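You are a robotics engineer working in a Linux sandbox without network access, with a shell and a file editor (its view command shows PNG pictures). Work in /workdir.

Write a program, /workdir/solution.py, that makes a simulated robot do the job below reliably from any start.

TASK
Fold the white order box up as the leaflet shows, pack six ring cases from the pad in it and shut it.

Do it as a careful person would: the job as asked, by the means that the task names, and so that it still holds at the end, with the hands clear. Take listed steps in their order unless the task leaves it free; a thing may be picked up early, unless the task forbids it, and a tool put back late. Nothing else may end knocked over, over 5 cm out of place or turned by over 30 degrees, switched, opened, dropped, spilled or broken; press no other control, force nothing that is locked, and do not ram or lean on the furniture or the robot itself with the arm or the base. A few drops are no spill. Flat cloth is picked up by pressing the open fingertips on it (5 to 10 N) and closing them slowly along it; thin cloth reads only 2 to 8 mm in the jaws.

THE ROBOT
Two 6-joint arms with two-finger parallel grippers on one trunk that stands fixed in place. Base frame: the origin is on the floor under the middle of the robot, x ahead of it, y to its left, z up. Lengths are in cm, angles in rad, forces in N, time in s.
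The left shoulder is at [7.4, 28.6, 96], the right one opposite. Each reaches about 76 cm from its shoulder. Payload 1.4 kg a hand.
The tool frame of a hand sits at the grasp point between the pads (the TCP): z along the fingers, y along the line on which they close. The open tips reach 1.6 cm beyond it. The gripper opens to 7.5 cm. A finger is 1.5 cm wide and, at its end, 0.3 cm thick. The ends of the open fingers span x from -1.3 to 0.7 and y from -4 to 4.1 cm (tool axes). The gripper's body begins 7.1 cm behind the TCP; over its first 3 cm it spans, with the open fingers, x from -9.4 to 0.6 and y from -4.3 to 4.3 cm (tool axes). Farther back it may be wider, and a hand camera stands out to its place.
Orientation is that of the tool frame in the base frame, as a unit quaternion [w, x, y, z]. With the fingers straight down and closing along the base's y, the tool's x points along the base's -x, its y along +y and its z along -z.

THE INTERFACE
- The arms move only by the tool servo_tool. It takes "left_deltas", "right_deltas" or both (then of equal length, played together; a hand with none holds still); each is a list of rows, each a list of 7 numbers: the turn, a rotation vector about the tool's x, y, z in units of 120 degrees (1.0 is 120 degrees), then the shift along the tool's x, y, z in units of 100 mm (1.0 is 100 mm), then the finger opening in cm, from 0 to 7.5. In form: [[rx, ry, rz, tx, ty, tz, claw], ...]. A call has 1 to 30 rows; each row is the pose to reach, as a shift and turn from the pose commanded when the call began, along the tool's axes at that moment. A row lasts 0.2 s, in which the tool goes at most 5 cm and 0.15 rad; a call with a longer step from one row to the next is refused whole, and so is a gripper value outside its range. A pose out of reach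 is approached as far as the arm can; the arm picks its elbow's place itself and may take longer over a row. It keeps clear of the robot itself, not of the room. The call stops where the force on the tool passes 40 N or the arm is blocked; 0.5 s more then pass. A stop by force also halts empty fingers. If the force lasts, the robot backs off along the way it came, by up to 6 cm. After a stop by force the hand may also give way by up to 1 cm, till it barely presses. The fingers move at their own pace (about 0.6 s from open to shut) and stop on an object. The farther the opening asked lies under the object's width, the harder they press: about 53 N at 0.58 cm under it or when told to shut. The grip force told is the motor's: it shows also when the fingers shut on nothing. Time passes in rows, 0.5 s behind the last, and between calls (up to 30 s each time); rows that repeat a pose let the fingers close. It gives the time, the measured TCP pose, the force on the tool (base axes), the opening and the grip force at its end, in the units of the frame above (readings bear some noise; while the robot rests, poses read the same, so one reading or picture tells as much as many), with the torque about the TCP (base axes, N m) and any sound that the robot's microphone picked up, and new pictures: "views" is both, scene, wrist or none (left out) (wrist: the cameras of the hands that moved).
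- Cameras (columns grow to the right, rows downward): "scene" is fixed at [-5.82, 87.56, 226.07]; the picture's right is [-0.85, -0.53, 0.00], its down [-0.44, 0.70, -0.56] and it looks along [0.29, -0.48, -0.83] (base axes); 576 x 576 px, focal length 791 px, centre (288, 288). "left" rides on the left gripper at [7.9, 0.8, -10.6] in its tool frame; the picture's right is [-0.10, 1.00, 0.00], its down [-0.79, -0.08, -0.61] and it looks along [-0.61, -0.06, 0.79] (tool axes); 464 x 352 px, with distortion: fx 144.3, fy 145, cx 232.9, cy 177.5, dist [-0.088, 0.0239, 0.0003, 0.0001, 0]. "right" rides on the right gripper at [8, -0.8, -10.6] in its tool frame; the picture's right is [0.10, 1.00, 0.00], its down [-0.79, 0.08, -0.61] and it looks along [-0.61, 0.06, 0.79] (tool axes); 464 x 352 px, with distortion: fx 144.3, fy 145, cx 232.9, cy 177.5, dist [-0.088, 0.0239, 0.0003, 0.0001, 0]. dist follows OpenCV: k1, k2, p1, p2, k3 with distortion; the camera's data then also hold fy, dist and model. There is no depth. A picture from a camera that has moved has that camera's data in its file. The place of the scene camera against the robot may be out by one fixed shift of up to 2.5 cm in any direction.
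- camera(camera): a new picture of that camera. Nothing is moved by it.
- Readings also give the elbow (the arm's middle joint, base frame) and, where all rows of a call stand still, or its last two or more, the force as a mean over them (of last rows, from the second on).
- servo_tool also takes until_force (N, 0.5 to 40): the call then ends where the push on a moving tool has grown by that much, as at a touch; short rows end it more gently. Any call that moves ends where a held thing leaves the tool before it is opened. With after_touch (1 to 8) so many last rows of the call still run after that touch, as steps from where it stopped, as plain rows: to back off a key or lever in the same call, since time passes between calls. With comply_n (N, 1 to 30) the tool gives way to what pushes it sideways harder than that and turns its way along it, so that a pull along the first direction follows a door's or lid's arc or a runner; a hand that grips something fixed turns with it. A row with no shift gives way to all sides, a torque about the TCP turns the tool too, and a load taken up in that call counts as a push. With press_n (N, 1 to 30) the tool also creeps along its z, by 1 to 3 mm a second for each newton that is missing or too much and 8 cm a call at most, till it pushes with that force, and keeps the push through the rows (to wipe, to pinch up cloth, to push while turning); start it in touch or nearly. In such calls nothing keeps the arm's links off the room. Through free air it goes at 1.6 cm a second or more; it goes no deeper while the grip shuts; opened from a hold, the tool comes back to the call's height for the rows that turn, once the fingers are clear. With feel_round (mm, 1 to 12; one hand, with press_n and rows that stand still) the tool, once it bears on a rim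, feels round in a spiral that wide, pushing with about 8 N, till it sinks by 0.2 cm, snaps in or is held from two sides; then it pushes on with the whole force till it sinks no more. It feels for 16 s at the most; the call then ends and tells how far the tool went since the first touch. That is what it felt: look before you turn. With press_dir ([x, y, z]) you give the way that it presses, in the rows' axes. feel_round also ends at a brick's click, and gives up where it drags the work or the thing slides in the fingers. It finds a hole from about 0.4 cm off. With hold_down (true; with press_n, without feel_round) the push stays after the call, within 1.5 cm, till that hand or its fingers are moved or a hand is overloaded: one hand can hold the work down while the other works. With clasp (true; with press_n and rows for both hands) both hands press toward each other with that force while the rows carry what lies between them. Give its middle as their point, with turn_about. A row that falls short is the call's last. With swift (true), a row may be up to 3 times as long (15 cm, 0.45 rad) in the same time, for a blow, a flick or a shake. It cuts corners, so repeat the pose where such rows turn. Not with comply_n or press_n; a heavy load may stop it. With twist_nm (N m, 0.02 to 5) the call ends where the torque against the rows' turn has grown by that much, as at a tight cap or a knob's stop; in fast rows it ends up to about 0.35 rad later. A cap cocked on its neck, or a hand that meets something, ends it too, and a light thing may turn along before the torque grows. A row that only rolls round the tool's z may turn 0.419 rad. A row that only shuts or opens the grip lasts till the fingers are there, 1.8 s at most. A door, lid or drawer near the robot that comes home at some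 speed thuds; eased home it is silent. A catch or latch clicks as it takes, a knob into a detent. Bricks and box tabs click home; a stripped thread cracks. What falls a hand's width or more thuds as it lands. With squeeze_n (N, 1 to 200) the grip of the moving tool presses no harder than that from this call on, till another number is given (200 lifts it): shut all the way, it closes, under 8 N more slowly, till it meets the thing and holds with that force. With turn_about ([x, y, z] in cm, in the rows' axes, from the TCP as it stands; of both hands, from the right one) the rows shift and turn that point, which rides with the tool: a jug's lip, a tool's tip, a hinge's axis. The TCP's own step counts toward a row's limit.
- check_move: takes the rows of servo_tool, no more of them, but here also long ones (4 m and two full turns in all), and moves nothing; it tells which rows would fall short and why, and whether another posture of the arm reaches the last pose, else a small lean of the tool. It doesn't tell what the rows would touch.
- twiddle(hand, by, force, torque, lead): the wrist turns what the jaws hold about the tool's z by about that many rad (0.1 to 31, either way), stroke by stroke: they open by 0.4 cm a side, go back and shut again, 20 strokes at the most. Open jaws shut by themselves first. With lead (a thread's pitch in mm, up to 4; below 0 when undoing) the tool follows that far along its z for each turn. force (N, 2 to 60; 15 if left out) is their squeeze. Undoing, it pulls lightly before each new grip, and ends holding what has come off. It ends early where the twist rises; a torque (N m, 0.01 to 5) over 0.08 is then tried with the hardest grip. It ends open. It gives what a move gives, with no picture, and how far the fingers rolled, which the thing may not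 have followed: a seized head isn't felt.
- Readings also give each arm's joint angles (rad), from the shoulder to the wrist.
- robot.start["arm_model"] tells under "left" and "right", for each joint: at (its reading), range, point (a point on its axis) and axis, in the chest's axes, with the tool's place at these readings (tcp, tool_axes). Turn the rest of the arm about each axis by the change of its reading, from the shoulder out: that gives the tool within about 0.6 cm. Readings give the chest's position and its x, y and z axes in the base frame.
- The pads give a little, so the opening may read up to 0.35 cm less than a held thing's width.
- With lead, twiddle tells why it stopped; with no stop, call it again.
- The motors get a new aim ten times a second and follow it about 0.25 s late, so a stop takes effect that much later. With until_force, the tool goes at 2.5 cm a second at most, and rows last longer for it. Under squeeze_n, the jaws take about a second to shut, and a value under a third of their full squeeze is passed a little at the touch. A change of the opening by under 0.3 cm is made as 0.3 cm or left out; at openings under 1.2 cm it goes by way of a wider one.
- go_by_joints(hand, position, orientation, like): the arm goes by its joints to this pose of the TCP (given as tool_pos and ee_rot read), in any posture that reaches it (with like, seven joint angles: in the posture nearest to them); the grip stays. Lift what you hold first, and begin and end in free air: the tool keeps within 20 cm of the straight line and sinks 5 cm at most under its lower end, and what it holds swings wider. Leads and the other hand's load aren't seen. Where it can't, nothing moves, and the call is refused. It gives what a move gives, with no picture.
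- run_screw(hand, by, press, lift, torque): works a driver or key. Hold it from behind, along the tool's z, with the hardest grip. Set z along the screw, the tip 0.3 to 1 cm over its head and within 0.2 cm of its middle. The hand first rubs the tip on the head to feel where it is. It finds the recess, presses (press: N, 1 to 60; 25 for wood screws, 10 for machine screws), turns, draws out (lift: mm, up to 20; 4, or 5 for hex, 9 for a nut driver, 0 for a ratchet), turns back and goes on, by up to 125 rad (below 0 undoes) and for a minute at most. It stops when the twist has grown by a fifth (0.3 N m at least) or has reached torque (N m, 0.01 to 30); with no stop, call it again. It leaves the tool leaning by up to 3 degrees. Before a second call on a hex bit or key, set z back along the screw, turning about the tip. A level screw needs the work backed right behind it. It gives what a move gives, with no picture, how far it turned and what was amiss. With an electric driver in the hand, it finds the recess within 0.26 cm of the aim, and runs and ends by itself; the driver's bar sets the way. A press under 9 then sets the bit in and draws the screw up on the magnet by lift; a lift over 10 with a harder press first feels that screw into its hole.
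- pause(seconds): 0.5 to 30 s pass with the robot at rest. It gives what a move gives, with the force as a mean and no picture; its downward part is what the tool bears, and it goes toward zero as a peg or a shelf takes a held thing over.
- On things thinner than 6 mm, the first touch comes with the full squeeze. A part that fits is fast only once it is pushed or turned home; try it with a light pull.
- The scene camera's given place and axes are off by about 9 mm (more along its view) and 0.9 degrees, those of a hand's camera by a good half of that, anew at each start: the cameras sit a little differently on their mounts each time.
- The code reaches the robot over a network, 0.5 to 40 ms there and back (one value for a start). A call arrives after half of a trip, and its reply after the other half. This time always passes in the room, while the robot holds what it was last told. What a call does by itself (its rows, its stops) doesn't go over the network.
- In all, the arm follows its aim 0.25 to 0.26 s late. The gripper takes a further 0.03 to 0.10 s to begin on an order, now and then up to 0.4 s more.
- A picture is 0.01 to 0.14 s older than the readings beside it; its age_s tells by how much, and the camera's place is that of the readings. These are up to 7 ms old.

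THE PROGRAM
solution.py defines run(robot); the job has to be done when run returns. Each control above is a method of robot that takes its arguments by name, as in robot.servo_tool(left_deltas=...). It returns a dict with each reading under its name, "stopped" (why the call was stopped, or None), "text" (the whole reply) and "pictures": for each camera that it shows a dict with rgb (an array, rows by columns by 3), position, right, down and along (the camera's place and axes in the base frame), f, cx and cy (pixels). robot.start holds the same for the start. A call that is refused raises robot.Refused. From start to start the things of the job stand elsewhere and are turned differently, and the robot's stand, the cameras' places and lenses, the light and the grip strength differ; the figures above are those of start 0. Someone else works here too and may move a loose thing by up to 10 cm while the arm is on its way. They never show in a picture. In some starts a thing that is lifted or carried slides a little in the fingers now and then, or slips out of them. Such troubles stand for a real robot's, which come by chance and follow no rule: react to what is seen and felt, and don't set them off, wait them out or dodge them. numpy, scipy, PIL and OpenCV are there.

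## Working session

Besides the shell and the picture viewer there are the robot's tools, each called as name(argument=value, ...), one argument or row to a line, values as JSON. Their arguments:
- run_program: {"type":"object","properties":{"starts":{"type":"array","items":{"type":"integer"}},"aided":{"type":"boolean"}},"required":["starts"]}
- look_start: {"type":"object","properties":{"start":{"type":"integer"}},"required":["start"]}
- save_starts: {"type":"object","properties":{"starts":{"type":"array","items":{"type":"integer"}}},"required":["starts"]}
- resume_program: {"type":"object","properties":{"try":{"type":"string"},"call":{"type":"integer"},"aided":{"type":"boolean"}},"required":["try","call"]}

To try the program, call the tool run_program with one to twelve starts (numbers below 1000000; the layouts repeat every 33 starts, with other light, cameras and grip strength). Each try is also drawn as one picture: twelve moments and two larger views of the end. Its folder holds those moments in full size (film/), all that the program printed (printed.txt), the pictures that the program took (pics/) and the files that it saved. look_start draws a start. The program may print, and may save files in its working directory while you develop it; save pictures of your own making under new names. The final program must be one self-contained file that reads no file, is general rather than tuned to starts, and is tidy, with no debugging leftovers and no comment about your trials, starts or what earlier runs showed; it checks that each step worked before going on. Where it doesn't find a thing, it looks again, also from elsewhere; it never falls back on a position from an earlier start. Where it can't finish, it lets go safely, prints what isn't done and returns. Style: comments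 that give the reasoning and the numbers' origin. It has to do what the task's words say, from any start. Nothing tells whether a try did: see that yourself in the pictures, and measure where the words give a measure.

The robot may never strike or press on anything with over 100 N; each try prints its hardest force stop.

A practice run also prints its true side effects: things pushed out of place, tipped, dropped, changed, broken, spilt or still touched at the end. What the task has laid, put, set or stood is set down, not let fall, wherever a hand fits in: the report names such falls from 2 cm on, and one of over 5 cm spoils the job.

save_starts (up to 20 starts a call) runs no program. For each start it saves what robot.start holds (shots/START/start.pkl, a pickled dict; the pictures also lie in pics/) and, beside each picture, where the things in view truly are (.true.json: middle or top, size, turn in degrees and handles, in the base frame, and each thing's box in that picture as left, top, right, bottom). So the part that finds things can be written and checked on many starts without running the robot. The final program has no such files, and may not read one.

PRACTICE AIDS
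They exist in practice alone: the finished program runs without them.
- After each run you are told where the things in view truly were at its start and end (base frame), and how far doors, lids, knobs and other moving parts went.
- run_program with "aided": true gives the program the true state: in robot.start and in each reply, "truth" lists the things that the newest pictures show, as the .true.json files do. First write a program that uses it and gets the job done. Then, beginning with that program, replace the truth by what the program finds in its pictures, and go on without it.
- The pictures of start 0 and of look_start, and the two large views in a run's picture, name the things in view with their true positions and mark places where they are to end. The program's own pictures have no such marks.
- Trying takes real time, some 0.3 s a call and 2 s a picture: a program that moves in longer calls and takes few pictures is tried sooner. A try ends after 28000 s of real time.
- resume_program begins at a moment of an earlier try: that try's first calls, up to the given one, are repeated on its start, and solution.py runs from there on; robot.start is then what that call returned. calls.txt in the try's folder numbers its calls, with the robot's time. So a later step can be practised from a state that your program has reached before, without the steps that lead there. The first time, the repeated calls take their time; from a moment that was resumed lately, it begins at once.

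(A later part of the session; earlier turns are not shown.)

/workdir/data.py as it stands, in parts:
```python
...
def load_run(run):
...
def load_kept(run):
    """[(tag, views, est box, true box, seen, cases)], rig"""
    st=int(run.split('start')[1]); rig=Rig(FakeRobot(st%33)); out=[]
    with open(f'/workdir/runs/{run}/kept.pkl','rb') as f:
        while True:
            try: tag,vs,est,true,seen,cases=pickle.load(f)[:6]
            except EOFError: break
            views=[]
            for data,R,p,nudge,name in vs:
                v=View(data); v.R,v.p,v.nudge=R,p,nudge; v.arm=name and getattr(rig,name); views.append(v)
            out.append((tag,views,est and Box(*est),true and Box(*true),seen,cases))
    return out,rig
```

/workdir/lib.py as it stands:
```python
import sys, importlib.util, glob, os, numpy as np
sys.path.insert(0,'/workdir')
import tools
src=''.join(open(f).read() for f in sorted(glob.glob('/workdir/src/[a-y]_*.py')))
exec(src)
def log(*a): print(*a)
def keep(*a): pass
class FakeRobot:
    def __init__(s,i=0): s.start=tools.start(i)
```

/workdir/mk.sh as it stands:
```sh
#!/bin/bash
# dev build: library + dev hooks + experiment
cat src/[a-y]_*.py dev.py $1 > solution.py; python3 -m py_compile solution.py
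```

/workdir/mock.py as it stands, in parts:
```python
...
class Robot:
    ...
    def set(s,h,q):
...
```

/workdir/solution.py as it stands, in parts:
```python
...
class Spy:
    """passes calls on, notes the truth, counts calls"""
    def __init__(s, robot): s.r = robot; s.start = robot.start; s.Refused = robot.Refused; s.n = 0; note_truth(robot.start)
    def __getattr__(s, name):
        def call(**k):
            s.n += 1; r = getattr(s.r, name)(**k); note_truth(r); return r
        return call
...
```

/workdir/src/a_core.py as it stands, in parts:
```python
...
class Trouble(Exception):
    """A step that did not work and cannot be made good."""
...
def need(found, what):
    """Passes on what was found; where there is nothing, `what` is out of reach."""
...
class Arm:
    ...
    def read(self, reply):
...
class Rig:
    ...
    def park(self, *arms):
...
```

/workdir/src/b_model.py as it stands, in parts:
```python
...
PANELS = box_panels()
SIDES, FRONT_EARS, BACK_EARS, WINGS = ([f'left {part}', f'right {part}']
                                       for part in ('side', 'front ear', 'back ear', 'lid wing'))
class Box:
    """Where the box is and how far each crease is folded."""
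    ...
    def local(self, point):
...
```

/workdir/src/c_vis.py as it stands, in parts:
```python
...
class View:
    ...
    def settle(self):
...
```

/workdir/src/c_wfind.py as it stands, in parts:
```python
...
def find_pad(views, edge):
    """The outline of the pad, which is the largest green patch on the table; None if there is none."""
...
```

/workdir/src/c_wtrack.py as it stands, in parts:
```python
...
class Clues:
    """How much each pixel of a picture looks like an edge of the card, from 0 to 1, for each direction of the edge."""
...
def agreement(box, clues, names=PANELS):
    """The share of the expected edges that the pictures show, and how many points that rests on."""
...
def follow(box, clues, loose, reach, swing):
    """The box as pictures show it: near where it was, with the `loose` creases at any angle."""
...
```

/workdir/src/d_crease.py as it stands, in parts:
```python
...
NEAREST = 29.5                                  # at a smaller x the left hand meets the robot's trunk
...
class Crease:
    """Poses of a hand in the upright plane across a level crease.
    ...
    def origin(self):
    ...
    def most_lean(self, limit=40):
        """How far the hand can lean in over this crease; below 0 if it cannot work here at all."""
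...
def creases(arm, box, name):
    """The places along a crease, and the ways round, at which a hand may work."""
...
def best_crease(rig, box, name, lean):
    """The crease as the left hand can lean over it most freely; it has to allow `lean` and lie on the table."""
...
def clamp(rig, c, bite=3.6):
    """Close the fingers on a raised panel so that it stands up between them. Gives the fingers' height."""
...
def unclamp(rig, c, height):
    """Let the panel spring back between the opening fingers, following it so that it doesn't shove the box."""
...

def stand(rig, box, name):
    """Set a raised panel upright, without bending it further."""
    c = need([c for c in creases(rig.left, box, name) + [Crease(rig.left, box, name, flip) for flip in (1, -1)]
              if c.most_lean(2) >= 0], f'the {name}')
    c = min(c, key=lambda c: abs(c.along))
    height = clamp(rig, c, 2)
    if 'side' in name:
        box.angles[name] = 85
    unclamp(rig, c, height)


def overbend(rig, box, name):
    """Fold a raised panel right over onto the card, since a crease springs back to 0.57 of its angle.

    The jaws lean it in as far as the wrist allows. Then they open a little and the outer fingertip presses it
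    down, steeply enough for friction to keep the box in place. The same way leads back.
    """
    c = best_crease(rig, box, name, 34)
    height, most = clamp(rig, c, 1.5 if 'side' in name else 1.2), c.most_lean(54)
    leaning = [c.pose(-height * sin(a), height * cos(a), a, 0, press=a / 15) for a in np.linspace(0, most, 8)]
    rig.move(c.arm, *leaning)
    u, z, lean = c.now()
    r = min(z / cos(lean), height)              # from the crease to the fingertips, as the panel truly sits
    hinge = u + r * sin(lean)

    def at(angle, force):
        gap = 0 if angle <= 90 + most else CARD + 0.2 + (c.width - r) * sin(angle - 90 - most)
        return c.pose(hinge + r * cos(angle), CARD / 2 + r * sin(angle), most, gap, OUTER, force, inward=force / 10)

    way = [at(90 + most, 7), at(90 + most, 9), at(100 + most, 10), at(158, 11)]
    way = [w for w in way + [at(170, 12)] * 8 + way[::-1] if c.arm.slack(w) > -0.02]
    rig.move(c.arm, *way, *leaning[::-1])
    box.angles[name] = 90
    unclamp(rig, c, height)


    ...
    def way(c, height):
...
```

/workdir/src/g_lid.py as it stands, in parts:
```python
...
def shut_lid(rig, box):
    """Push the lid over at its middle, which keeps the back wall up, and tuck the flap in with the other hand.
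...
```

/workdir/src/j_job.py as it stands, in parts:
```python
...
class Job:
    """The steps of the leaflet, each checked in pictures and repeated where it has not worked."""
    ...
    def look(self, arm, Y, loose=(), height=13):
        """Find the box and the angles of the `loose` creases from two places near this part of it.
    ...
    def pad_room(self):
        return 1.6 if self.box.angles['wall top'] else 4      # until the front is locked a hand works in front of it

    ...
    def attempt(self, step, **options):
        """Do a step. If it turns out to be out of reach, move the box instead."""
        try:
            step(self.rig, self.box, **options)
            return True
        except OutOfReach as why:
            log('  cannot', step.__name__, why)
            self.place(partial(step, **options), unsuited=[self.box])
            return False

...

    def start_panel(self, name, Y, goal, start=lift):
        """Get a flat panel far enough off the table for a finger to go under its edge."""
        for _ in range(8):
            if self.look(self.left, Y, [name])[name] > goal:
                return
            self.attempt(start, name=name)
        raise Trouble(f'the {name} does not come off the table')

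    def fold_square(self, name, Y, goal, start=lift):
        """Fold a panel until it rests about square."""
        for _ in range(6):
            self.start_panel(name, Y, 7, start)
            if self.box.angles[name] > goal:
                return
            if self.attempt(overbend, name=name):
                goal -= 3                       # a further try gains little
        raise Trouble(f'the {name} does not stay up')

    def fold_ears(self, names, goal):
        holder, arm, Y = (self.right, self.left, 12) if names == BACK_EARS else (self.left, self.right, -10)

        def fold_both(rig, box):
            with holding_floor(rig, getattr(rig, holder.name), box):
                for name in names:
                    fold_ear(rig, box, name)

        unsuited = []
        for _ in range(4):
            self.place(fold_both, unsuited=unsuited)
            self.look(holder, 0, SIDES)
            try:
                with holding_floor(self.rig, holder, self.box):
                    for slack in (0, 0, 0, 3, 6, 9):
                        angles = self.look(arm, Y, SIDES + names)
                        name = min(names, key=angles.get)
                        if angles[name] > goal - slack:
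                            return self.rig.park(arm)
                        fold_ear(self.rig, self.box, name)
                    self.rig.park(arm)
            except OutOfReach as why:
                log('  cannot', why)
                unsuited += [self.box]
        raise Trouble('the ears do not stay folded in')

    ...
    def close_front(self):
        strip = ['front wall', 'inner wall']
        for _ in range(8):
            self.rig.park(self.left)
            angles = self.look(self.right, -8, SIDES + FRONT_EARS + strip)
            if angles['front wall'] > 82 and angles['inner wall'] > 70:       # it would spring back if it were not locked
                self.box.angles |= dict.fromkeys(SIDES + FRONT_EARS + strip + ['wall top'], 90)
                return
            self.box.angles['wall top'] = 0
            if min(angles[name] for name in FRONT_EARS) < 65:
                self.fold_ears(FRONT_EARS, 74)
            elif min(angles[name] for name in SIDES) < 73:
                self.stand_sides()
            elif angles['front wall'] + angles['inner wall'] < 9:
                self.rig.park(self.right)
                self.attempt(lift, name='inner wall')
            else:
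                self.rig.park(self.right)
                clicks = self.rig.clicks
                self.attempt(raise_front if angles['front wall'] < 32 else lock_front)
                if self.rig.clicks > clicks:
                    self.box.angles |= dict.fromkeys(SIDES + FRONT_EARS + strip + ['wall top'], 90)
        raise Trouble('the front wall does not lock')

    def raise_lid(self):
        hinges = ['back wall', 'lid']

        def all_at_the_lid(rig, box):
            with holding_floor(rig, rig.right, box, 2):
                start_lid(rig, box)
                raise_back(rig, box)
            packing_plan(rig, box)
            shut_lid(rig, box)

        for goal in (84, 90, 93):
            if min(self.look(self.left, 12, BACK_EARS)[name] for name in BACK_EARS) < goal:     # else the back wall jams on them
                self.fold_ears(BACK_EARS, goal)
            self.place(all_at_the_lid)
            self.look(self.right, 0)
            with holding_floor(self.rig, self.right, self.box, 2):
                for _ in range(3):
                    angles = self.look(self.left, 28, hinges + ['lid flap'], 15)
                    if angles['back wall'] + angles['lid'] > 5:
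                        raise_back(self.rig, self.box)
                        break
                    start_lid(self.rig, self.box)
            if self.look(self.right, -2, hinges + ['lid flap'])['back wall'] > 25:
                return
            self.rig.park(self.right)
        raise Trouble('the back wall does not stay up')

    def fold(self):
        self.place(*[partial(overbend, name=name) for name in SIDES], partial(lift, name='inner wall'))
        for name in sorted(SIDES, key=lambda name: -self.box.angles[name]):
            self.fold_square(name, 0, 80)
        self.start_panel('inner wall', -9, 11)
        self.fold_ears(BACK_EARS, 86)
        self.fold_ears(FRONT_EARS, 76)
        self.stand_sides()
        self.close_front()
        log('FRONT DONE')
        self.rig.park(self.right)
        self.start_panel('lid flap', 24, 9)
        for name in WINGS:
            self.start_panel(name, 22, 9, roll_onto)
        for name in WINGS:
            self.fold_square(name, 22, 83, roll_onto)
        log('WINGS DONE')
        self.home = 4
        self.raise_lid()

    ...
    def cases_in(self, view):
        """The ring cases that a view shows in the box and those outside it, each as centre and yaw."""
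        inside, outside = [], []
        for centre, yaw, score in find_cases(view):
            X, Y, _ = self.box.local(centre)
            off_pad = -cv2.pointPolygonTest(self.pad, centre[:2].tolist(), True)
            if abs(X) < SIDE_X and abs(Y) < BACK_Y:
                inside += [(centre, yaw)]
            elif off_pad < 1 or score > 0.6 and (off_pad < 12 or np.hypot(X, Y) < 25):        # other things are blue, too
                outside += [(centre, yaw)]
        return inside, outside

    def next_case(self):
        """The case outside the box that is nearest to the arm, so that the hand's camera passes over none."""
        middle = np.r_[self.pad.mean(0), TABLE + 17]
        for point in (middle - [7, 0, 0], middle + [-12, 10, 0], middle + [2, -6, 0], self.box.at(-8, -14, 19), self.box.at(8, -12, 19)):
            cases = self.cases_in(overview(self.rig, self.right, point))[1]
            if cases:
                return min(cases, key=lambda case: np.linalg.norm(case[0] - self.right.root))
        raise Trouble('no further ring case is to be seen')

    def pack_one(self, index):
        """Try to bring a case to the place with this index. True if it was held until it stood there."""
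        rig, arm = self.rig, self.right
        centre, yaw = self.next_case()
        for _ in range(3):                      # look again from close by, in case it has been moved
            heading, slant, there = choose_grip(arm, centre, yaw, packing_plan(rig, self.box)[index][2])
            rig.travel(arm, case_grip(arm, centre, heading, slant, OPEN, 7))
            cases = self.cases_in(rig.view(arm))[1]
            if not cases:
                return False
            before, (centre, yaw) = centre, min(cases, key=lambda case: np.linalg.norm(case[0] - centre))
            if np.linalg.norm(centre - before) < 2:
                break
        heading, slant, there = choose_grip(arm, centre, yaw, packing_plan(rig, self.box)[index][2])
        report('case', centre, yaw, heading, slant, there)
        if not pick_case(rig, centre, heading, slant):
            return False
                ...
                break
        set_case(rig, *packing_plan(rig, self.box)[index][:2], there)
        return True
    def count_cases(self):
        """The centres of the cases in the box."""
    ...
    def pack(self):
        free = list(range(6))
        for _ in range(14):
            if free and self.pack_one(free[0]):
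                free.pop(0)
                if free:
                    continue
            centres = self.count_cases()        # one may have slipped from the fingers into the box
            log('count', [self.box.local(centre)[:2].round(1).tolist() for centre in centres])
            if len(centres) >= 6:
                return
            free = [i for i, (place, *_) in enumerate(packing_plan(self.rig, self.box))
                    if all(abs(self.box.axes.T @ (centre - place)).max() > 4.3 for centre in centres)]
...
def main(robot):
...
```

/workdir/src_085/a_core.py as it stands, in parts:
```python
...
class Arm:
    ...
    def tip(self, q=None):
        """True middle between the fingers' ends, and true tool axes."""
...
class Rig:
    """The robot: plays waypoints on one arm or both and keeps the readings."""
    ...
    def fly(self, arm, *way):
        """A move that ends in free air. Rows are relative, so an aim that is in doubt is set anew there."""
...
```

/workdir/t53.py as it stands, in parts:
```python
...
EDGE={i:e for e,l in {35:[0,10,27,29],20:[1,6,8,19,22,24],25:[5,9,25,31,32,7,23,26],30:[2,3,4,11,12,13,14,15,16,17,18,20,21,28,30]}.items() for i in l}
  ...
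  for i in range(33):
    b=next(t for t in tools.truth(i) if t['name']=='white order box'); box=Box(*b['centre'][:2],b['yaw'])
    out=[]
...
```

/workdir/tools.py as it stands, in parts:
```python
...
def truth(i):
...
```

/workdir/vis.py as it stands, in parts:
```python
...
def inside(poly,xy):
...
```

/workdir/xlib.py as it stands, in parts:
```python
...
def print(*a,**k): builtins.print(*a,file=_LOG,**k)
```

```bash
cd /workdir; python3 - <<'EOF'
s=open('src/d_crease.py').read()
a=s.index('def stand('); b=s.index('def overbend(')
s=s[:a]+'''def stand(rig, box, name):
    """Set a raised panel upright. One that was folded right over before then stays so."""
    options = creases(rig.left, box, name)
    if name in SIDES:                           # a shallow grip clears the ears
        options += [Crease(rig.left, box, name, flip) for flip in (1, -1)]
    options = [c for c in options if c.most_lean(2) >= 0 and c.origin[0] > NEAREST - 2]
    c, folded = min(need(options, f'the {name}'), key=lambda c: abs(c.along)), box.angles[name] > 50
    height = clamp(rig, c, 2)
    if folded:
        box.angles[name] = 85
    unclamp(rig, c, height)


'''+s[b:]
open('src/d_crease.py','w').write(s)
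s=open('src/j_job.py').read()
s=s.replace('''        """Get a flat panel far enough off the table for a finger to go under its edge."""
        for _ in range(8):
            if self.look(self.left, Y, [name])[name] > goal:
                return
            self.attempt(start, name=name)
''','''        """Get a flat panel off the table, up to an angle of `goal`."""
        for _ in range(10):
            angle = self.look(self.left, Y, [name])[name]
            if angle > goal:
                return
            self.attempt(stand if angle > 6 and goal > 10 else start, name=name)
''').replace("self.start_panel(name, Y, 7, start)","self.start_panel(name, Y, 15, start)").replace("self.start_panel('inner wall', -9, 11)","self.start_panel('inner wall', -9, 10)").replace("self.start_panel('lid flap', 24, 9)","self.start_panel('lid flap', 24, 38)").replace("self.start_panel(name, 22, 9, roll_onto)","self.start_panel(name, 22, 7, roll_onto)")
s=s.replace("            self.look(holder, 0, SIDES)\n","").replace("            self.look(self.right, 0)\n","")
s=s.replace("if angles['front wall'] > 82 and angles['inner wall'] > 70:       #","if angles['front wall'] > 82:       #")
s=s.replace("if min(self.look(self.left, 12, BACK_EARS)[name] for name in BACK_EARS) < goal:     # else the back wall jams on them\n","angles = self.look(self.left, 12, BACK_EARS, 17)\n            if min(angles[name] for name in BACK_EARS) < goal:                # the back wall would jam on them\n")
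s=s.replace('''            if cases:
                return min(cases, key=lambda case: np.linalg.norm(case[0] - self.right.root))
        raise Trouble('no further ring case is to be seen')

    def pack_one(self, index):
        """Try to bring a case to the place with this index. True if it was held until it stood there."""
        rig, arm = self.rig, self.right
        centre, yaw = self.next_case()
''','''            if cases:
                return min(cases, key=lambda case: np.linalg.norm(case[0] - self.right.root))

    def pack_one(self, centre, yaw, index):
        """Try to bring a case to the place with this index. True if it was held until it stood there."""
        rig, arm = self.rig, self.right
''')
s=s.replace('''        free = list(range(6))
        for _ in range(14):
            if free and self.pack_one(free[0]):
                free.pop(0)
                if free:
                    continue
            centres = self.count_cases()        # one may have slipped from the fingers into the box
            log('count', [self.box.local(centre)[:2].round(1).tolist() for centre in centres])
            if len(centres) >= 6:
                return
''','''        free, set_down = list(range(6)), 0
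        for _ in range(14):
            case = self.next_case()
            if case and free and self.pack_one(*case, free[0]):
                free, set_down = free[1:], set_down + 1
                if free:
                    continue
            centres = self.count_cases()        # one may have slipped from the fingers into the box
            log('count', [self.box.local(centre)[:2].round(1).tolist() for centre in centres])
            if len(centres) >= 6 or set_down >= 6 and not case:
                return
''')
open('src/j_job.py','w').write(s)
EOF
cat > dev.py <<'EOF'


# ---- dev hooks
import pickle, os, glob, sys, time
np.set_printoptions(precision=2, suppress=True, linewidth=200)
_LOG = open('log.txt', 'w', buffering=1)
DEV = {'spy': None, 'job': None, 'trace': {}, 'n0': 0, 't': 0}
def log(*a): print(*[round(float(v), 2) if isinstance(v, (float, np.floating)) else v for v in a], file=_LOG)
TRUE = {'box': None, 'seen': set(), 'cases': []}
def note_truth(reply):
    DEV['t'] = reply.get('t', DEV['t'])
    if not reply.get('truth'): return
    box = TRUE['box'] = TRUE['box'] or Box(0, 0, 0); TRUE['seen'] = set(); TRUE['cases'] = []
    for t in reply['truth']:
        n = t['name']
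        if n == 'white order box': box.x, box.y, box.yaw = *t['centre'][:2], (t['yaw'] + 90) % 360 - 90; TRUE['tilt'] = t.get('tilt', 0); TRUE['seen'].add('floor')
        elif n.startswith('white order box ') and 'now' in t: box.angles[n[16:]] = t['now']; TRUE['seen'].add(n[16:])
        elif n == 'ring case': TRUE['cases'].append((np.array(t['centre']), t['yaw'], t.get('tilt', 0)))
def short(n): return ''.join(w[0] for w in n.split())
def brief(box): return ' '.join('%s=%.0f' % (short(n), a) for n, a in box.angles.items() if abs(a) > 1.5)
def why(rig):
    return ' | '.join(l for l in rig.reply['text'].split('\n') if 'stopped' in l or 'reach' in l)[:170]
def stamp(): return '#%d/%.0fs' % (DEV['n0'] + (DEV['spy'].n if DEV['spy'] else 0), DEV['t'])
class Spy:
    """passes calls on, notes the truth, counts calls"""
    def __init__(s, robot): s.r = robot; s.start = robot.start; s.Refused = robot.Refused; s.n = 0; note_truth(robot.start); DEV['spy'] = s
    def __getattr__(s, name):
        def call(**k):
            s.n += 1; r = getattr(s.r, name)(**k); note_truth(r)
            for l in r['text'].split('\n'):
                if any(w in l for w in ('click', 'thud', 'crack')): log('   SOUND', stamp(), l[:100])
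            return r
        return call
def keep(tag, views, box):
    item = (tag, [(v.data, v.R, v.p, v.nudge.copy(), v.arm and v.arm.name) for v in views], box and (box.x, box.y, box.yaw, dict(box.angles)),
            TRUE['box'] and (TRUE['box'].x, TRUE['box'].y, TRUE['box'].yaw, dict(TRUE['box'].angles)), set(TRUE['seen']), list(TRUE['cases']), stamp())
    with open('kept.pkl', 'ab') as f: pickle.dump(item, f)
def save_state():
    j = DEV['job']
    if j is None or j.pad is None: return
    state = dict(arms=[(a.offsets, a.shift, a.mount, a.sent) for a in j.rig.arms], edge=j.rig.edge, pad=j.pad, far=j.farthest, home=j.home, box=(j.box.x, j.box.y, j.box.yaw, dict(j.box.angles)))
    with open('states.pkl', 'ab') as f: pickle.dump((DEV['n0'] + DEV['spy'].n, state), f)
def load_state(job, run, call):
    best = None
    with open('/workdir/runs/%s/states.pkl' % run, 'rb') as f:
        while True:
            try: n, state = pickle.load(f)
            except EOFError: break
            if n <= call: best = state
    for a, v in zip(job.rig.arms, best['arms']): a.offsets, a.shift, a.mount = v[:3]; a.lost = True
    job.rig.edge, job.pad, job.farthest, job.home, job.box = best['edge'], best['pad'], best['far'], best['home'], Box(*best['box'])
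    DEV['n0'] = call
    for a in job.rig.arms: job.rig.fly(a, a.sent)
def report(kind, *a):
    T = TRUE['box']
    if kind == 'fit':
        old, box, loose, share, count = a
        text = ' '.join('%s=%.0f%s' % (short(n), box.angles[n], '(%.0f)' % T.angles[n] if T and n in TRUE['seen'] and abs(T.angles[n] - box.angles[n]) > 2.5 else '' if not T or n in TRUE['seen'] else '?') for n in loose)
        if T: text += ''.join(' !%s=%.0f(%.0f)' % (short(n), box.angles[n], T.angles[n]) for n in TRUE['seen'] if n not in loose and abs(T.angles[n] - box.angles[n]) > 9)
        err = ' err %.1f %.1f %.1f' % (box.x - T.x, box.y - T.y, box.yaw - T.yaw) if T and 'floor' in TRUE['seen'] else ''
        log('  %s %s %.2f/%d at %.1f %.1f %.0f%s %s' % (stamp(), 'see' if share >= 0.48 else 'BAD', share, count, box.x, box.y, box.yaw, err, text))
    else:
        centre, yaw = a[:2]
        true = min(TRUE['cases'], key=lambda c: np.linalg.norm(c[0] - centre)) if TRUE['cases'] else None
        log('  %s case' % stamp(), centre[:2].round(1), [round(float(v)) for v in a[1:]], *(['err', (centre - true[0])[:2].round(1), round((yaw - true[1] + 45) % 90 - 45)] if true else []))
def _announce(name):
    f = globals()[name]
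    def g(rig, *a, **k):
        if not isinstance(rig, Rehearsal): save_state(); log(stamp(), name, *[v for v in [*a, *k.values()] if isinstance(v, str)])
        return f(rig, *a, **k)
    g.__name__ = name; globals()[name] = g
for _n in 'lift stand overbend carry fold_ear raise_front lock_front press_tabs roll_onto start_lid raise_back shut_lid pick_case set_case'.split(): _announce(_n)
_move = Rig.move
def _traced(self, arm, *way):
    n = DEV['trace'].get(sys._getframe(1).f_code.co_name)
    if not n: return _move(self, arm, *way)
    box = DEV['job'].box
    for i in range(0, len(way), n):
        ok = _move(self, arm, *way[i:i + n]); T = TRUE['box']
        ch = ' '.join('%s=%.0f' % (short(k), v) for k, v in T.angles.items() if k in TRUE['seen'] and abs(v - box.angles[k]) > 2.5) if T else ''
        log('      ', arm.name[0], box.local(arm.tip()[0]).round(1), 'w %.1f g %.0f' % (arm.width, arm.grip), ch, *(['mv', (T.at(0, 0) - box.at(0, 0))[:2].round(1), round(T.yaw - box.yaw)] if T else []))
        if not ok: return False
    return True
Rig.move = _traced
_init = Job.__init__
def _job(self, rig): _init(self, rig); DEV['job'] = self
Job.__init__ = _job
EOF
cat > exp40.py <<'EOF'

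def run(robot):
    main(Spy(robot))
EOF
cat > mock2.py <<'EOF'
"""logic test: python3 mock2.py STARTS ; ideal mechanics, no vision"""
import sys, time, numpy as np
from mock import S, Robot, tools
from t53 import EDGE
import io
def patch(i,R):
    T=tools.truth(i); b=next(t for t in T if t['name']=='white order box')
    cases=[(np.array(t['centre']),t['yaw']) for t in T if t['name']=='ring case']; inside=[]
    (cx,cy),(w,h),a=S.cv2.minAreaRect(np.array([c[0][:2] for c in cases],np.float32))
    pad=S.cv2.boxPoints(((cx,cy),(25,15.6) if w>h else (15.6,25),a))
    def survey(rig): rig.edge=EDGE[i]-1.5; return S.Box(*b['centre'][:2],(b['yaw']+90)%360-90)
    S.survey=survey; S.find_pad=lambda *a: pad; S.keep=lambda *a: None; S.report=lambda *a: None; S.save_state=lambda: None
    S.Job.fit=lambda self,*a: True; S.Rig.view=lambda *a: None
    S.Job.cases_in=lambda self,view: (inside,list(cases))
    S.holds_case=lambda arm: True
    def after(name,f):
        orig=ORIG.setdefault(name,getattr(S,name))
        def g(rig,*a,**k):
            r=orig(rig,*a,**k)
            if not isinstance(rig,S.Rehearsal): f(rig,*a,**k)
            return r
        g.__name__=name; setattr(S,name,g)
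    after('lift',lambda rig,box,name: box.angles.update({name:max(box.angles[name],0.6*(S.best_crease(rig,box,name,22).most_lean(50)-10))}))
    after('roll_onto',lambda rig,box,name: box.angles.update({name:22}))
    after('fold_ear',lambda rig,box,name: box.angles.update({S.PANELS[name][0]:62} if not box.angles['wall top'] else {}))
    def lock(rig,box): rig.clicks+=1
    after('lock_front',lock)
    after('pick_case',lambda rig,c,*a: cases.remove(next(k for k in cases if k[0] is c)) if False else cases.pop([k[0] is c for k in cases].index(True)))
    after('set_case',lambda rig,c,*a: inside.append((c,0)))
    def shut(rig,box): box.angles.update({'back wall':90,'lid':90})
    after('shut_lid',shut)
ORIG={}
for i in map(int,sys.argv[1:]):
    R=Robot(i); patch(i,R); S._LOG=io.StringIO(); t=time.time(); S.run(R)
    text=S._LOG.getvalue(); open('/workdir/tmp/mock/%d.txt'%i,'w').write(text)
    places=[l.split('->')[1].strip() for l in text.split('\n') if l.startswith('place')]
    print(i,'e',EDGE[i],'cpu %.0f t %.0f checks %d'%(time.time()-t,R.r['t'],R.checks),'cannot',text.count('cannot'),'|'.join(' '.join('%.0f'%float(v) for v in p.split()) for p in places),flush=True)
EOF
./mk.sh exp40.py && timeout 560 python3 mock2.py 11 && cat tmp/mock/11.txt | cut -c1-100 | tr '\n' ';'
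```

```text
Not done: folding, packing, shutting, because the right side does not come off the table.
11 e 30 cpu 5 t 250 checks 35 cannot 0 41 14 -8|41 14 -8
pad [[32.0, -33.0], [46.79999923706055, -37.79999923706055], [54.400001525878906, -14.0], [39.599998;DONE finding the things;place 46.7 11.7 11.0 -> 41.0 14 -8;#12/11s carry;#12/11s lift left side;place 46.7 11.7 11.0 -> 41.0 14 -8;#26/32s carry;#41/55s overbend left side;
```

```bash
cd /workdir; python3 - <<'EOF'
s=open('src/j_job.py').read()
s=s.replace("def start_panel(self, name, Y, goal, start=lift):","def start_panel(self, name, Y, goal):").replace("def fold_square(self, name, Y, goal, start=lift):","def fold_square(self, name, Y, goal):")
s=s.replace("self.attempt(stand if angle > 6 and goal > 10 else start, name=name)","self.attempt(stand if angle > 6 and goal > 10 else roll_onto if name in WINGS else lift, name=name)")
s=s.replace("self.start_panel(name, Y, 15, start)","self.start_panel(name, Y, 15)").replace(", 7, roll_onto)",", 7)").replace(", 83, roll_onto)",", 83)")
open('src/j_job.py','w').write(s)
EOF
./mk.sh exp40.py && timeout 560 python3 mock2.py 11 && cat tmp/mock/11.txt | cut -c1-100 | tr '\n' ';'
```

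```text
Not done: folding, packing, shutting, because the box could not be put in a place to work at.
11 e 30 cpu 11 t 599 checks 161 cannot 1 41 14 -8|41 14 -8|41 14 0|41 14 -16|40 14 -8|41 14 -16|40 14 -8|41 14 -16|40 14 -8|41 14 -16|40 14 -8|41 14 -16|40 14 -8
pad [[32.0, -33.0], [46.79999923706055, -37.79999923706055], [54.400001525878906, -14.0], [39.599998;DONE finding the things;place 46.7 11.7 11.0 -> 41.0 14 -8;#12/11s carry;#12/11s lift left side;place 46.7 11.7 11.0 -> 41.0 14 -8;#26/32s carry;#41/55s overbend left side;#54/80s lift right side;#62/97s overbend right side;#75/123s lift inner wall;#95/147s fold_ear left back ear;#103/164s fold_ear right back ear;place 41.0 14.0 -8.0 -> 41.0 14 0;#133/190s carry;#154/216s fold_ear left front ear;#162/234s fold_ear right front ear;#176/257s stand left side;#183/271s stand right side;#197/295s raise_front;#212/321s lock_front;#219/336s press_tabs;FRONT DONE;#236/357s lift lid flap;#244/369s stand lid flap;#255/382s roll_onto left lid wing;  cannot roll_onto the left lid wing is out of reach;place 41.0 14.0 0.0 -> 41.0 14 -16;#262/387s carry;place 41.0 14.0 -16.0 -> 39.5 14 -8;#279/408s carry;place 39.5 14.0 -8.0 -> 41.0 14 -16;#296/430s carry;place 41.0 14.0 -16.0 -> 39.5 14 -8;#313/451s carry;place 39.5 14.0 -8.0 -> 41.0 14 -16;#330/473s carry;place 41.0 14.0 -16.0 -> 39.5 14 -8;#347/494s carry;place 39.5 14.0 -8.0 -> 41.0 14 -16;#364/516s carry;place 41.0 14.0 -16.0 -> 39.5 14 -8;#381/537s carry;place 39.5 14.0 -8.0 -> 41.0 14 -16;#398/559s carry;place 41.0 14.0 -16.0 -> 39.5 14 -8;#415/580s carry;
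```

```bash
cd /workdir; sed -i 's/unsuited=\[self.box\])/unsuited=[self.box.folded({})])/; s/unsuited += \[self.box\]/unsuited += [self.box.folded({})]/' src/j_job.py; ./mk.sh exp40.py; (timeout 560 python3 mock2.py $(seq 0 2 32) > tmp/m0.txt 2>&1 &) ; timeout 560 python3 mock2.py $(seq 1 2 31) > tmp/m1.txt 2>&1; sleep 5; cat tmp/m0.txt tmp/m1.txt | cut -c1-200
```

```text
Not done: shutting, because the lid is out of reach.
0 e 35 cpu 12 t 725 checks 169 cannot 4 43 14 32|43 14 32|43 14 0|43 14 -16|43 14 0|43 14 -16|43 14 0|43 4 0
Not done: shutting, because the lid is out of reach.
2 e 30 cpu 10 t 621 checks 125 cannot 1 41 20 8|41 20 8|41 14 -8
Not done: shutting, because the lid is out of reach.
4 e 30 cpu 9 t 610 checks 125 cannot 1 41 17 8|41 17 8|41 14 -8
Not done: shutting, because the lid is out of reach.
6 e 20 cpu 10 t 626 checks 129 cannot 1 41 26 0|41 26 0|41 14 -8
Not done: shutting, because the lid is out of reach.
8 e 20 cpu 10 t 628 checks 129 cannot 1 41 14 0|41 14 0|40 14 -8
Not done: shutting, because the lid is out of reach.
10 e 35 cpu 13 t 748 checks 170 cannot 4 44 24 -16|44 24 -16|43 22 0|43 14 -16|43 14 0|43 14 -16|43 14 0|43 10 0
Not done: shutting, because the lid is out of reach.
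12 e 30 cpu 10 t 658 checks 153 cannot 1 41 14 -8|41 14 -8|41 14 0|41 14 -16|41 4 0
Not done: shutting, because the lid is out of reach.
14 e 30 cpu 15 t 687 checks 196 cannot 3 41 30 0|40 29 8|41 18 -8|36 17 0
Not done: shutting, because the lid is out of reach.
16 e 30 cpu 9 t 607 checks 125 cannot 1 41 16 8|41 16 8|41 14 -8
Not done: shutting, because the lid is out of reach.
18 e 30 cpu 11 t 653 checks 153 cannot 1 41 14 -8|41 14 -8|41 14 0|41 14 -16|41 4 0
Not done: shutting, because the lid is out of reach.
20 e 30 cpu 11 t 633 checks 144 cannot 1 41 20 -8|41 20 -8|41 20 0|41 14 -8
Not done: shutting, because the lid is out of reach.
22 e 20 cpu 11 t 623 checks 134 cannot 1 41 19 0|41 19 0|40 14 -8
Not done: shutting, because the lid is out of reach.
24 e 20 cpu 11 t 610 checks 134 cannot 1 41 21 0|41 21 0|40 14 -8
Not done: shutting, because the lid is out of reach.
26 e 25 cpu 10 t 629 checks 136 cannot 1 41 14 0|41 14 0|41 14 -16|41 4 0
Not done: shutting, because the lid is out of reach.
28 e 30 cpu 11 t 652 checks 153 cannot 1 41 14 -8|41 14 -8|41 14 0|41 14 -16|41 4 0
Not done: shutting, because the lid is out of reach.
30 e 30 cpu 11 t 654 checks 153 cannot 1 41 14 -8|41 14 -8|41 14 0|41 14 -16|41 4 0
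Not done: shutting, because the lid is out of reach.
1 e 20 cpu 10 t 624 checks 128 cannot 1 41 23 0|41 23 0|41 14 -8
Not done: shutting, because the lid is out of reach.
3 e 30 cpu 11 t 650 checks 153 cannot 1 41 14 -8|41 14 -8|41 14 0|41 14 -16|41 4 0
Not done: shutting, because the lid is out of reach.
5 e 25 cpu 11 t 614 checks 133 cannot 1 41 23 0|41 23 0|40 14 -8
Not done: shutting, because the lid is out of reach.
7 e 25 cpu 9 t 574 checks 130 cannot 0 41 4 0
Not done: shutting, because the lid is out of reach.
9 e 25 cpu 9 t 624 checks 128 cannot 2 41 14 0|40 14 -8
Not done: shutting, because the lid is out of reach.
11 e 30 cpu 11 t 654 checks 153 cannot 1 41 14 -8|41 14 -8|41 14 0|41 14 -16|41 4 0
Not done: shutting, because the lid is out of reach.
13 e 30 cpu 11 t 657 checks 153 cannot 1 41 14 -8|41 14 -8|41 14 0|41 14 -16|41 4 0
Not done: shutting, because the lid is out of reach.
15 e 30 cpu 11 t 637 checks 143 cannot 1 41 25 -8|41 25 -8|41 26 0|41 15 -8
Not done: shutting, because the lid is out of reach.
17 e 30 cpu 13 t 734 checks 168 cannot 1 41 14 -8|41 14 -8|41 14 -8|41 14 -8|41 14 -8|41 14 0|41 14 -16|41 4 0
Not done: shutting, because the lid is out of reach.
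19 e 20 cpu 9 t 615 checks 131 cannot 1 41 21 0|41 14 -8
Not done: shutting, because the lid is out of reach.
21 e 30 cpu 11 t 650 checks 153 cannot 1 41 14 -8|41 14 -8|41 14 0|41 14 -16|41 4 0
Not done: shutting, because the lid is out of reach.
23 e 25 cpu 11 t 616 checks 128 cannot 1 41 14 0|41 14 0|40 14 -8
Not done: shutting, because the lid is out of reach.
25 e 25 cpu 10 t 616 checks 128 cannot 1 41 14 0|41 14 0|40 14 -8
Not done: shutting, because the lid is out of reach.
27 e 35 cpu 12 t 736 checks 170 cannot 4 44 20 16|44 20 16|43 21 0|43 14 -16|43 14 0|43 14 -16|43 14 0|43 8 0
Not done: shutting, because the lid is out of reach.
29 e 35 cpu 20 t 732 checks 290 cannot 3 44 28 16|44 28 16|43 27 0|43 17 0|44 15 -8|43 14 0|40 16 -8
Not done: shutting, because the lid is out of reach.
31 e 25 cpu 10 t 613 checks 127 cannot 1 41 17 0|41 17 0|41 14 -8
```

```bash
cd /workdir; python3 - <<'EOF'
s=open('src/j_job.py').read()
s=s.replace('''        for _ in range(4):
            shut_lid(self.rig, self.box)
''','''        for _ in range(4):
            self.rig.park(self.right)
            shut_lid(self.rig, self.box)
''')
open('src/j_job.py','w').write(s)
EOF
./mk.sh exp40.py; python3 mock2.py 0 14 29 7| cut -c1-150
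cat > t58.py <<'EOF'
exec(open('/workdir/data.py').read())
import time
rng=np.random.default_rng(0)
for run in sys.argv[1:]:
    for i,(tag,v,true,seen) in enumerate(load_run(run)):
        if i%3: continue
        loose=[n for n in PANELS if n in seen and ('side' in n or 'ear' in n) and true.angles[n]>3][:4]
        out=''
        for far,reach,swing in ((2.5,4,12),(8,13,30)):
            b=Box(true.x+rng.uniform(-far,far),true.y+rng.uniform(-far,far),true.yaw+rng.uniform(-2,2)*far,dict(true.angles))
            for n in loose: b.angles[n]=max(0,true.angles[n]+rng.uniform(-25,10))
            v.settle(); v.nudge[:]=0
            t=time.time(); c=[Clues(v)]; b=follow(b,c,loose,reach,swing); q=agreement(b,c)
            out+=' | %.1fs err %4.1f %4.1f %4.1f q %.2f %3d '%(time.time()-t,b.x-true.x,b.y-true.y,b.yaw-true.yaw,*q)+' '.join('%.0f'%(b.angles[n]-true.angles[n]) for n in loose)
        print(run[:3],i,tag[:14].ljust(14),out)
EOF
python3 t58.py 071_start13 071_start19; python3 - <<'EOF'
exec(open('/workdir/data.py').read())
for s in (33,39,41,47):
    K,rig=load_kept('085_start%d'%s); V=[k[1][0] for k in K if k[0]=='pad']
    p=find_pad(V,{33:33.5,39:18.5,41:18.5,47:28.5}[s]); print(s,p.round().tolist(),cv2.pointPolygonTest(p,p.mean(0).tolist(),True))
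EOF
```

```text
0 e 35 cpu 13 t 758 checks 171 cannot 4 43 14 32|43 14 32|43 14 0|43 14 -16|43 14 0|43 14 -16|43 14 0|43 4 0
14 e 30 cpu 16 t 722 checks 198 cannot 3 41 30 0|40 29 8|41 18 -8|36 17 0
29 e 35 cpu 20 t 767 checks 292 cannot 3 44 28 16|44 28 16|43 27 0|43 17 0|44 15 -8|43 14 0|40 16 -8
7 e 25 cpu 10 t 606 checks 132 cannot 0 41 4 0
071 0 move by left s  | 0.2s err -0.1  0.2  0.3 q 0.72 166  | 0.7s err -0.1  0.2  0.3 q 0.72 166 
071 3 move by left s  | 0.2s err  0.0 -0.3 -0.4 q 0.73 163 5 | 0.5s err -0.0  0.1 -0.4 q 0.71 165 -1
071 6 left side 1 -5  | 0.2s err -0.1  0.1  0.1 q 0.72 166 -0 | 0.6s err -0.1  0.1  0.1 q 0.72 166 -0
071 9 left side 1 -5  | 0.2s err -0.0 -0.0  0.2 q 0.72 162 -1 | 0.7s err -0.0 -0.0  0.2 q 0.72 162 -1
071 12 left side 1 -5  | 0.2s err -0.0 -0.0 -0.5 q 0.71 160 -2 | 0.5s err -0.0 -0.0 -0.5 q 0.71 160 -2
071 0 move by left s  | 0.1s err -0.1  0.0 -0.3 q 0.71 171  | 0.5s err -0.1  0.0 -0.3 q 0.71 171 
071 3 move by left s  | 0.1s err -0.0  0.3  0.6 q 0.72 198  | 0.5s err -0.0  0.3  0.6 q 0.72 198 
071 6 left side 1 0   | 0.2s err -0.0  0.2 -0.1 q 0.65 189 -1 | 0.6s err -0.0  0.2 -0.1 q 0.64 189 -1
071 9 right side -1   | 0.2s err  0.1  0.2  0.4 q 0.64 174 1 2 | 0.6s err  0.1  0.1  0.5 q 0.64 174 0 2
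071 12 inner wall -1   | 0.2s err  0.1 -0.1  0.0 q 0.60 197 19 1 | 0.8s err  0.1 -0.1  0.1 q 0.60 198 19 0
071 15 left front ear  | 0.5s err  0.3 -0.1 -0.1 q 0.60 177 0 -1 1 4 | 1.0s err  0.3 -0.1 -0.1 q 0.60 177 0 -1 1 4
071 18 right side      | 0.5s err  0.0  0.2  0.3 q 0.58 164 -2 1 8 1 | 1.1s err  0.0  0.4  0.4 q 0.58 162 -6 0 2 4
071 21 raised          | 0.5s err  0.6 -0.2  0.5 q 0.56 189 -3 5 4 18 | 0.9s err  0.3 -0.2  0.1 q 0.60 185 -0 1 2 5
33 [[43.0, -28.0], [53.0, -40.0], [71.0, -24.0], [61.0, -13.0]] 7.545779036740582
39 [[31.0, -11.0], [55.0, -15.0], [58.0, -0.0], [34.0, 4.0]] 7.603452222174213
41 [[27.0, -24.0], [42.0, -43.0], [54.0, -33.0], [39.0, -14.0]] 7.742006576366898
47 [[36.0, -5.0], [54.0, -20.0], [64.0, -9.0], [45.0, 6.0]] 7.262081789556508
```

```bash
cd /workdir; ./mk.sh exp40.py
```

```text
(no output)
```

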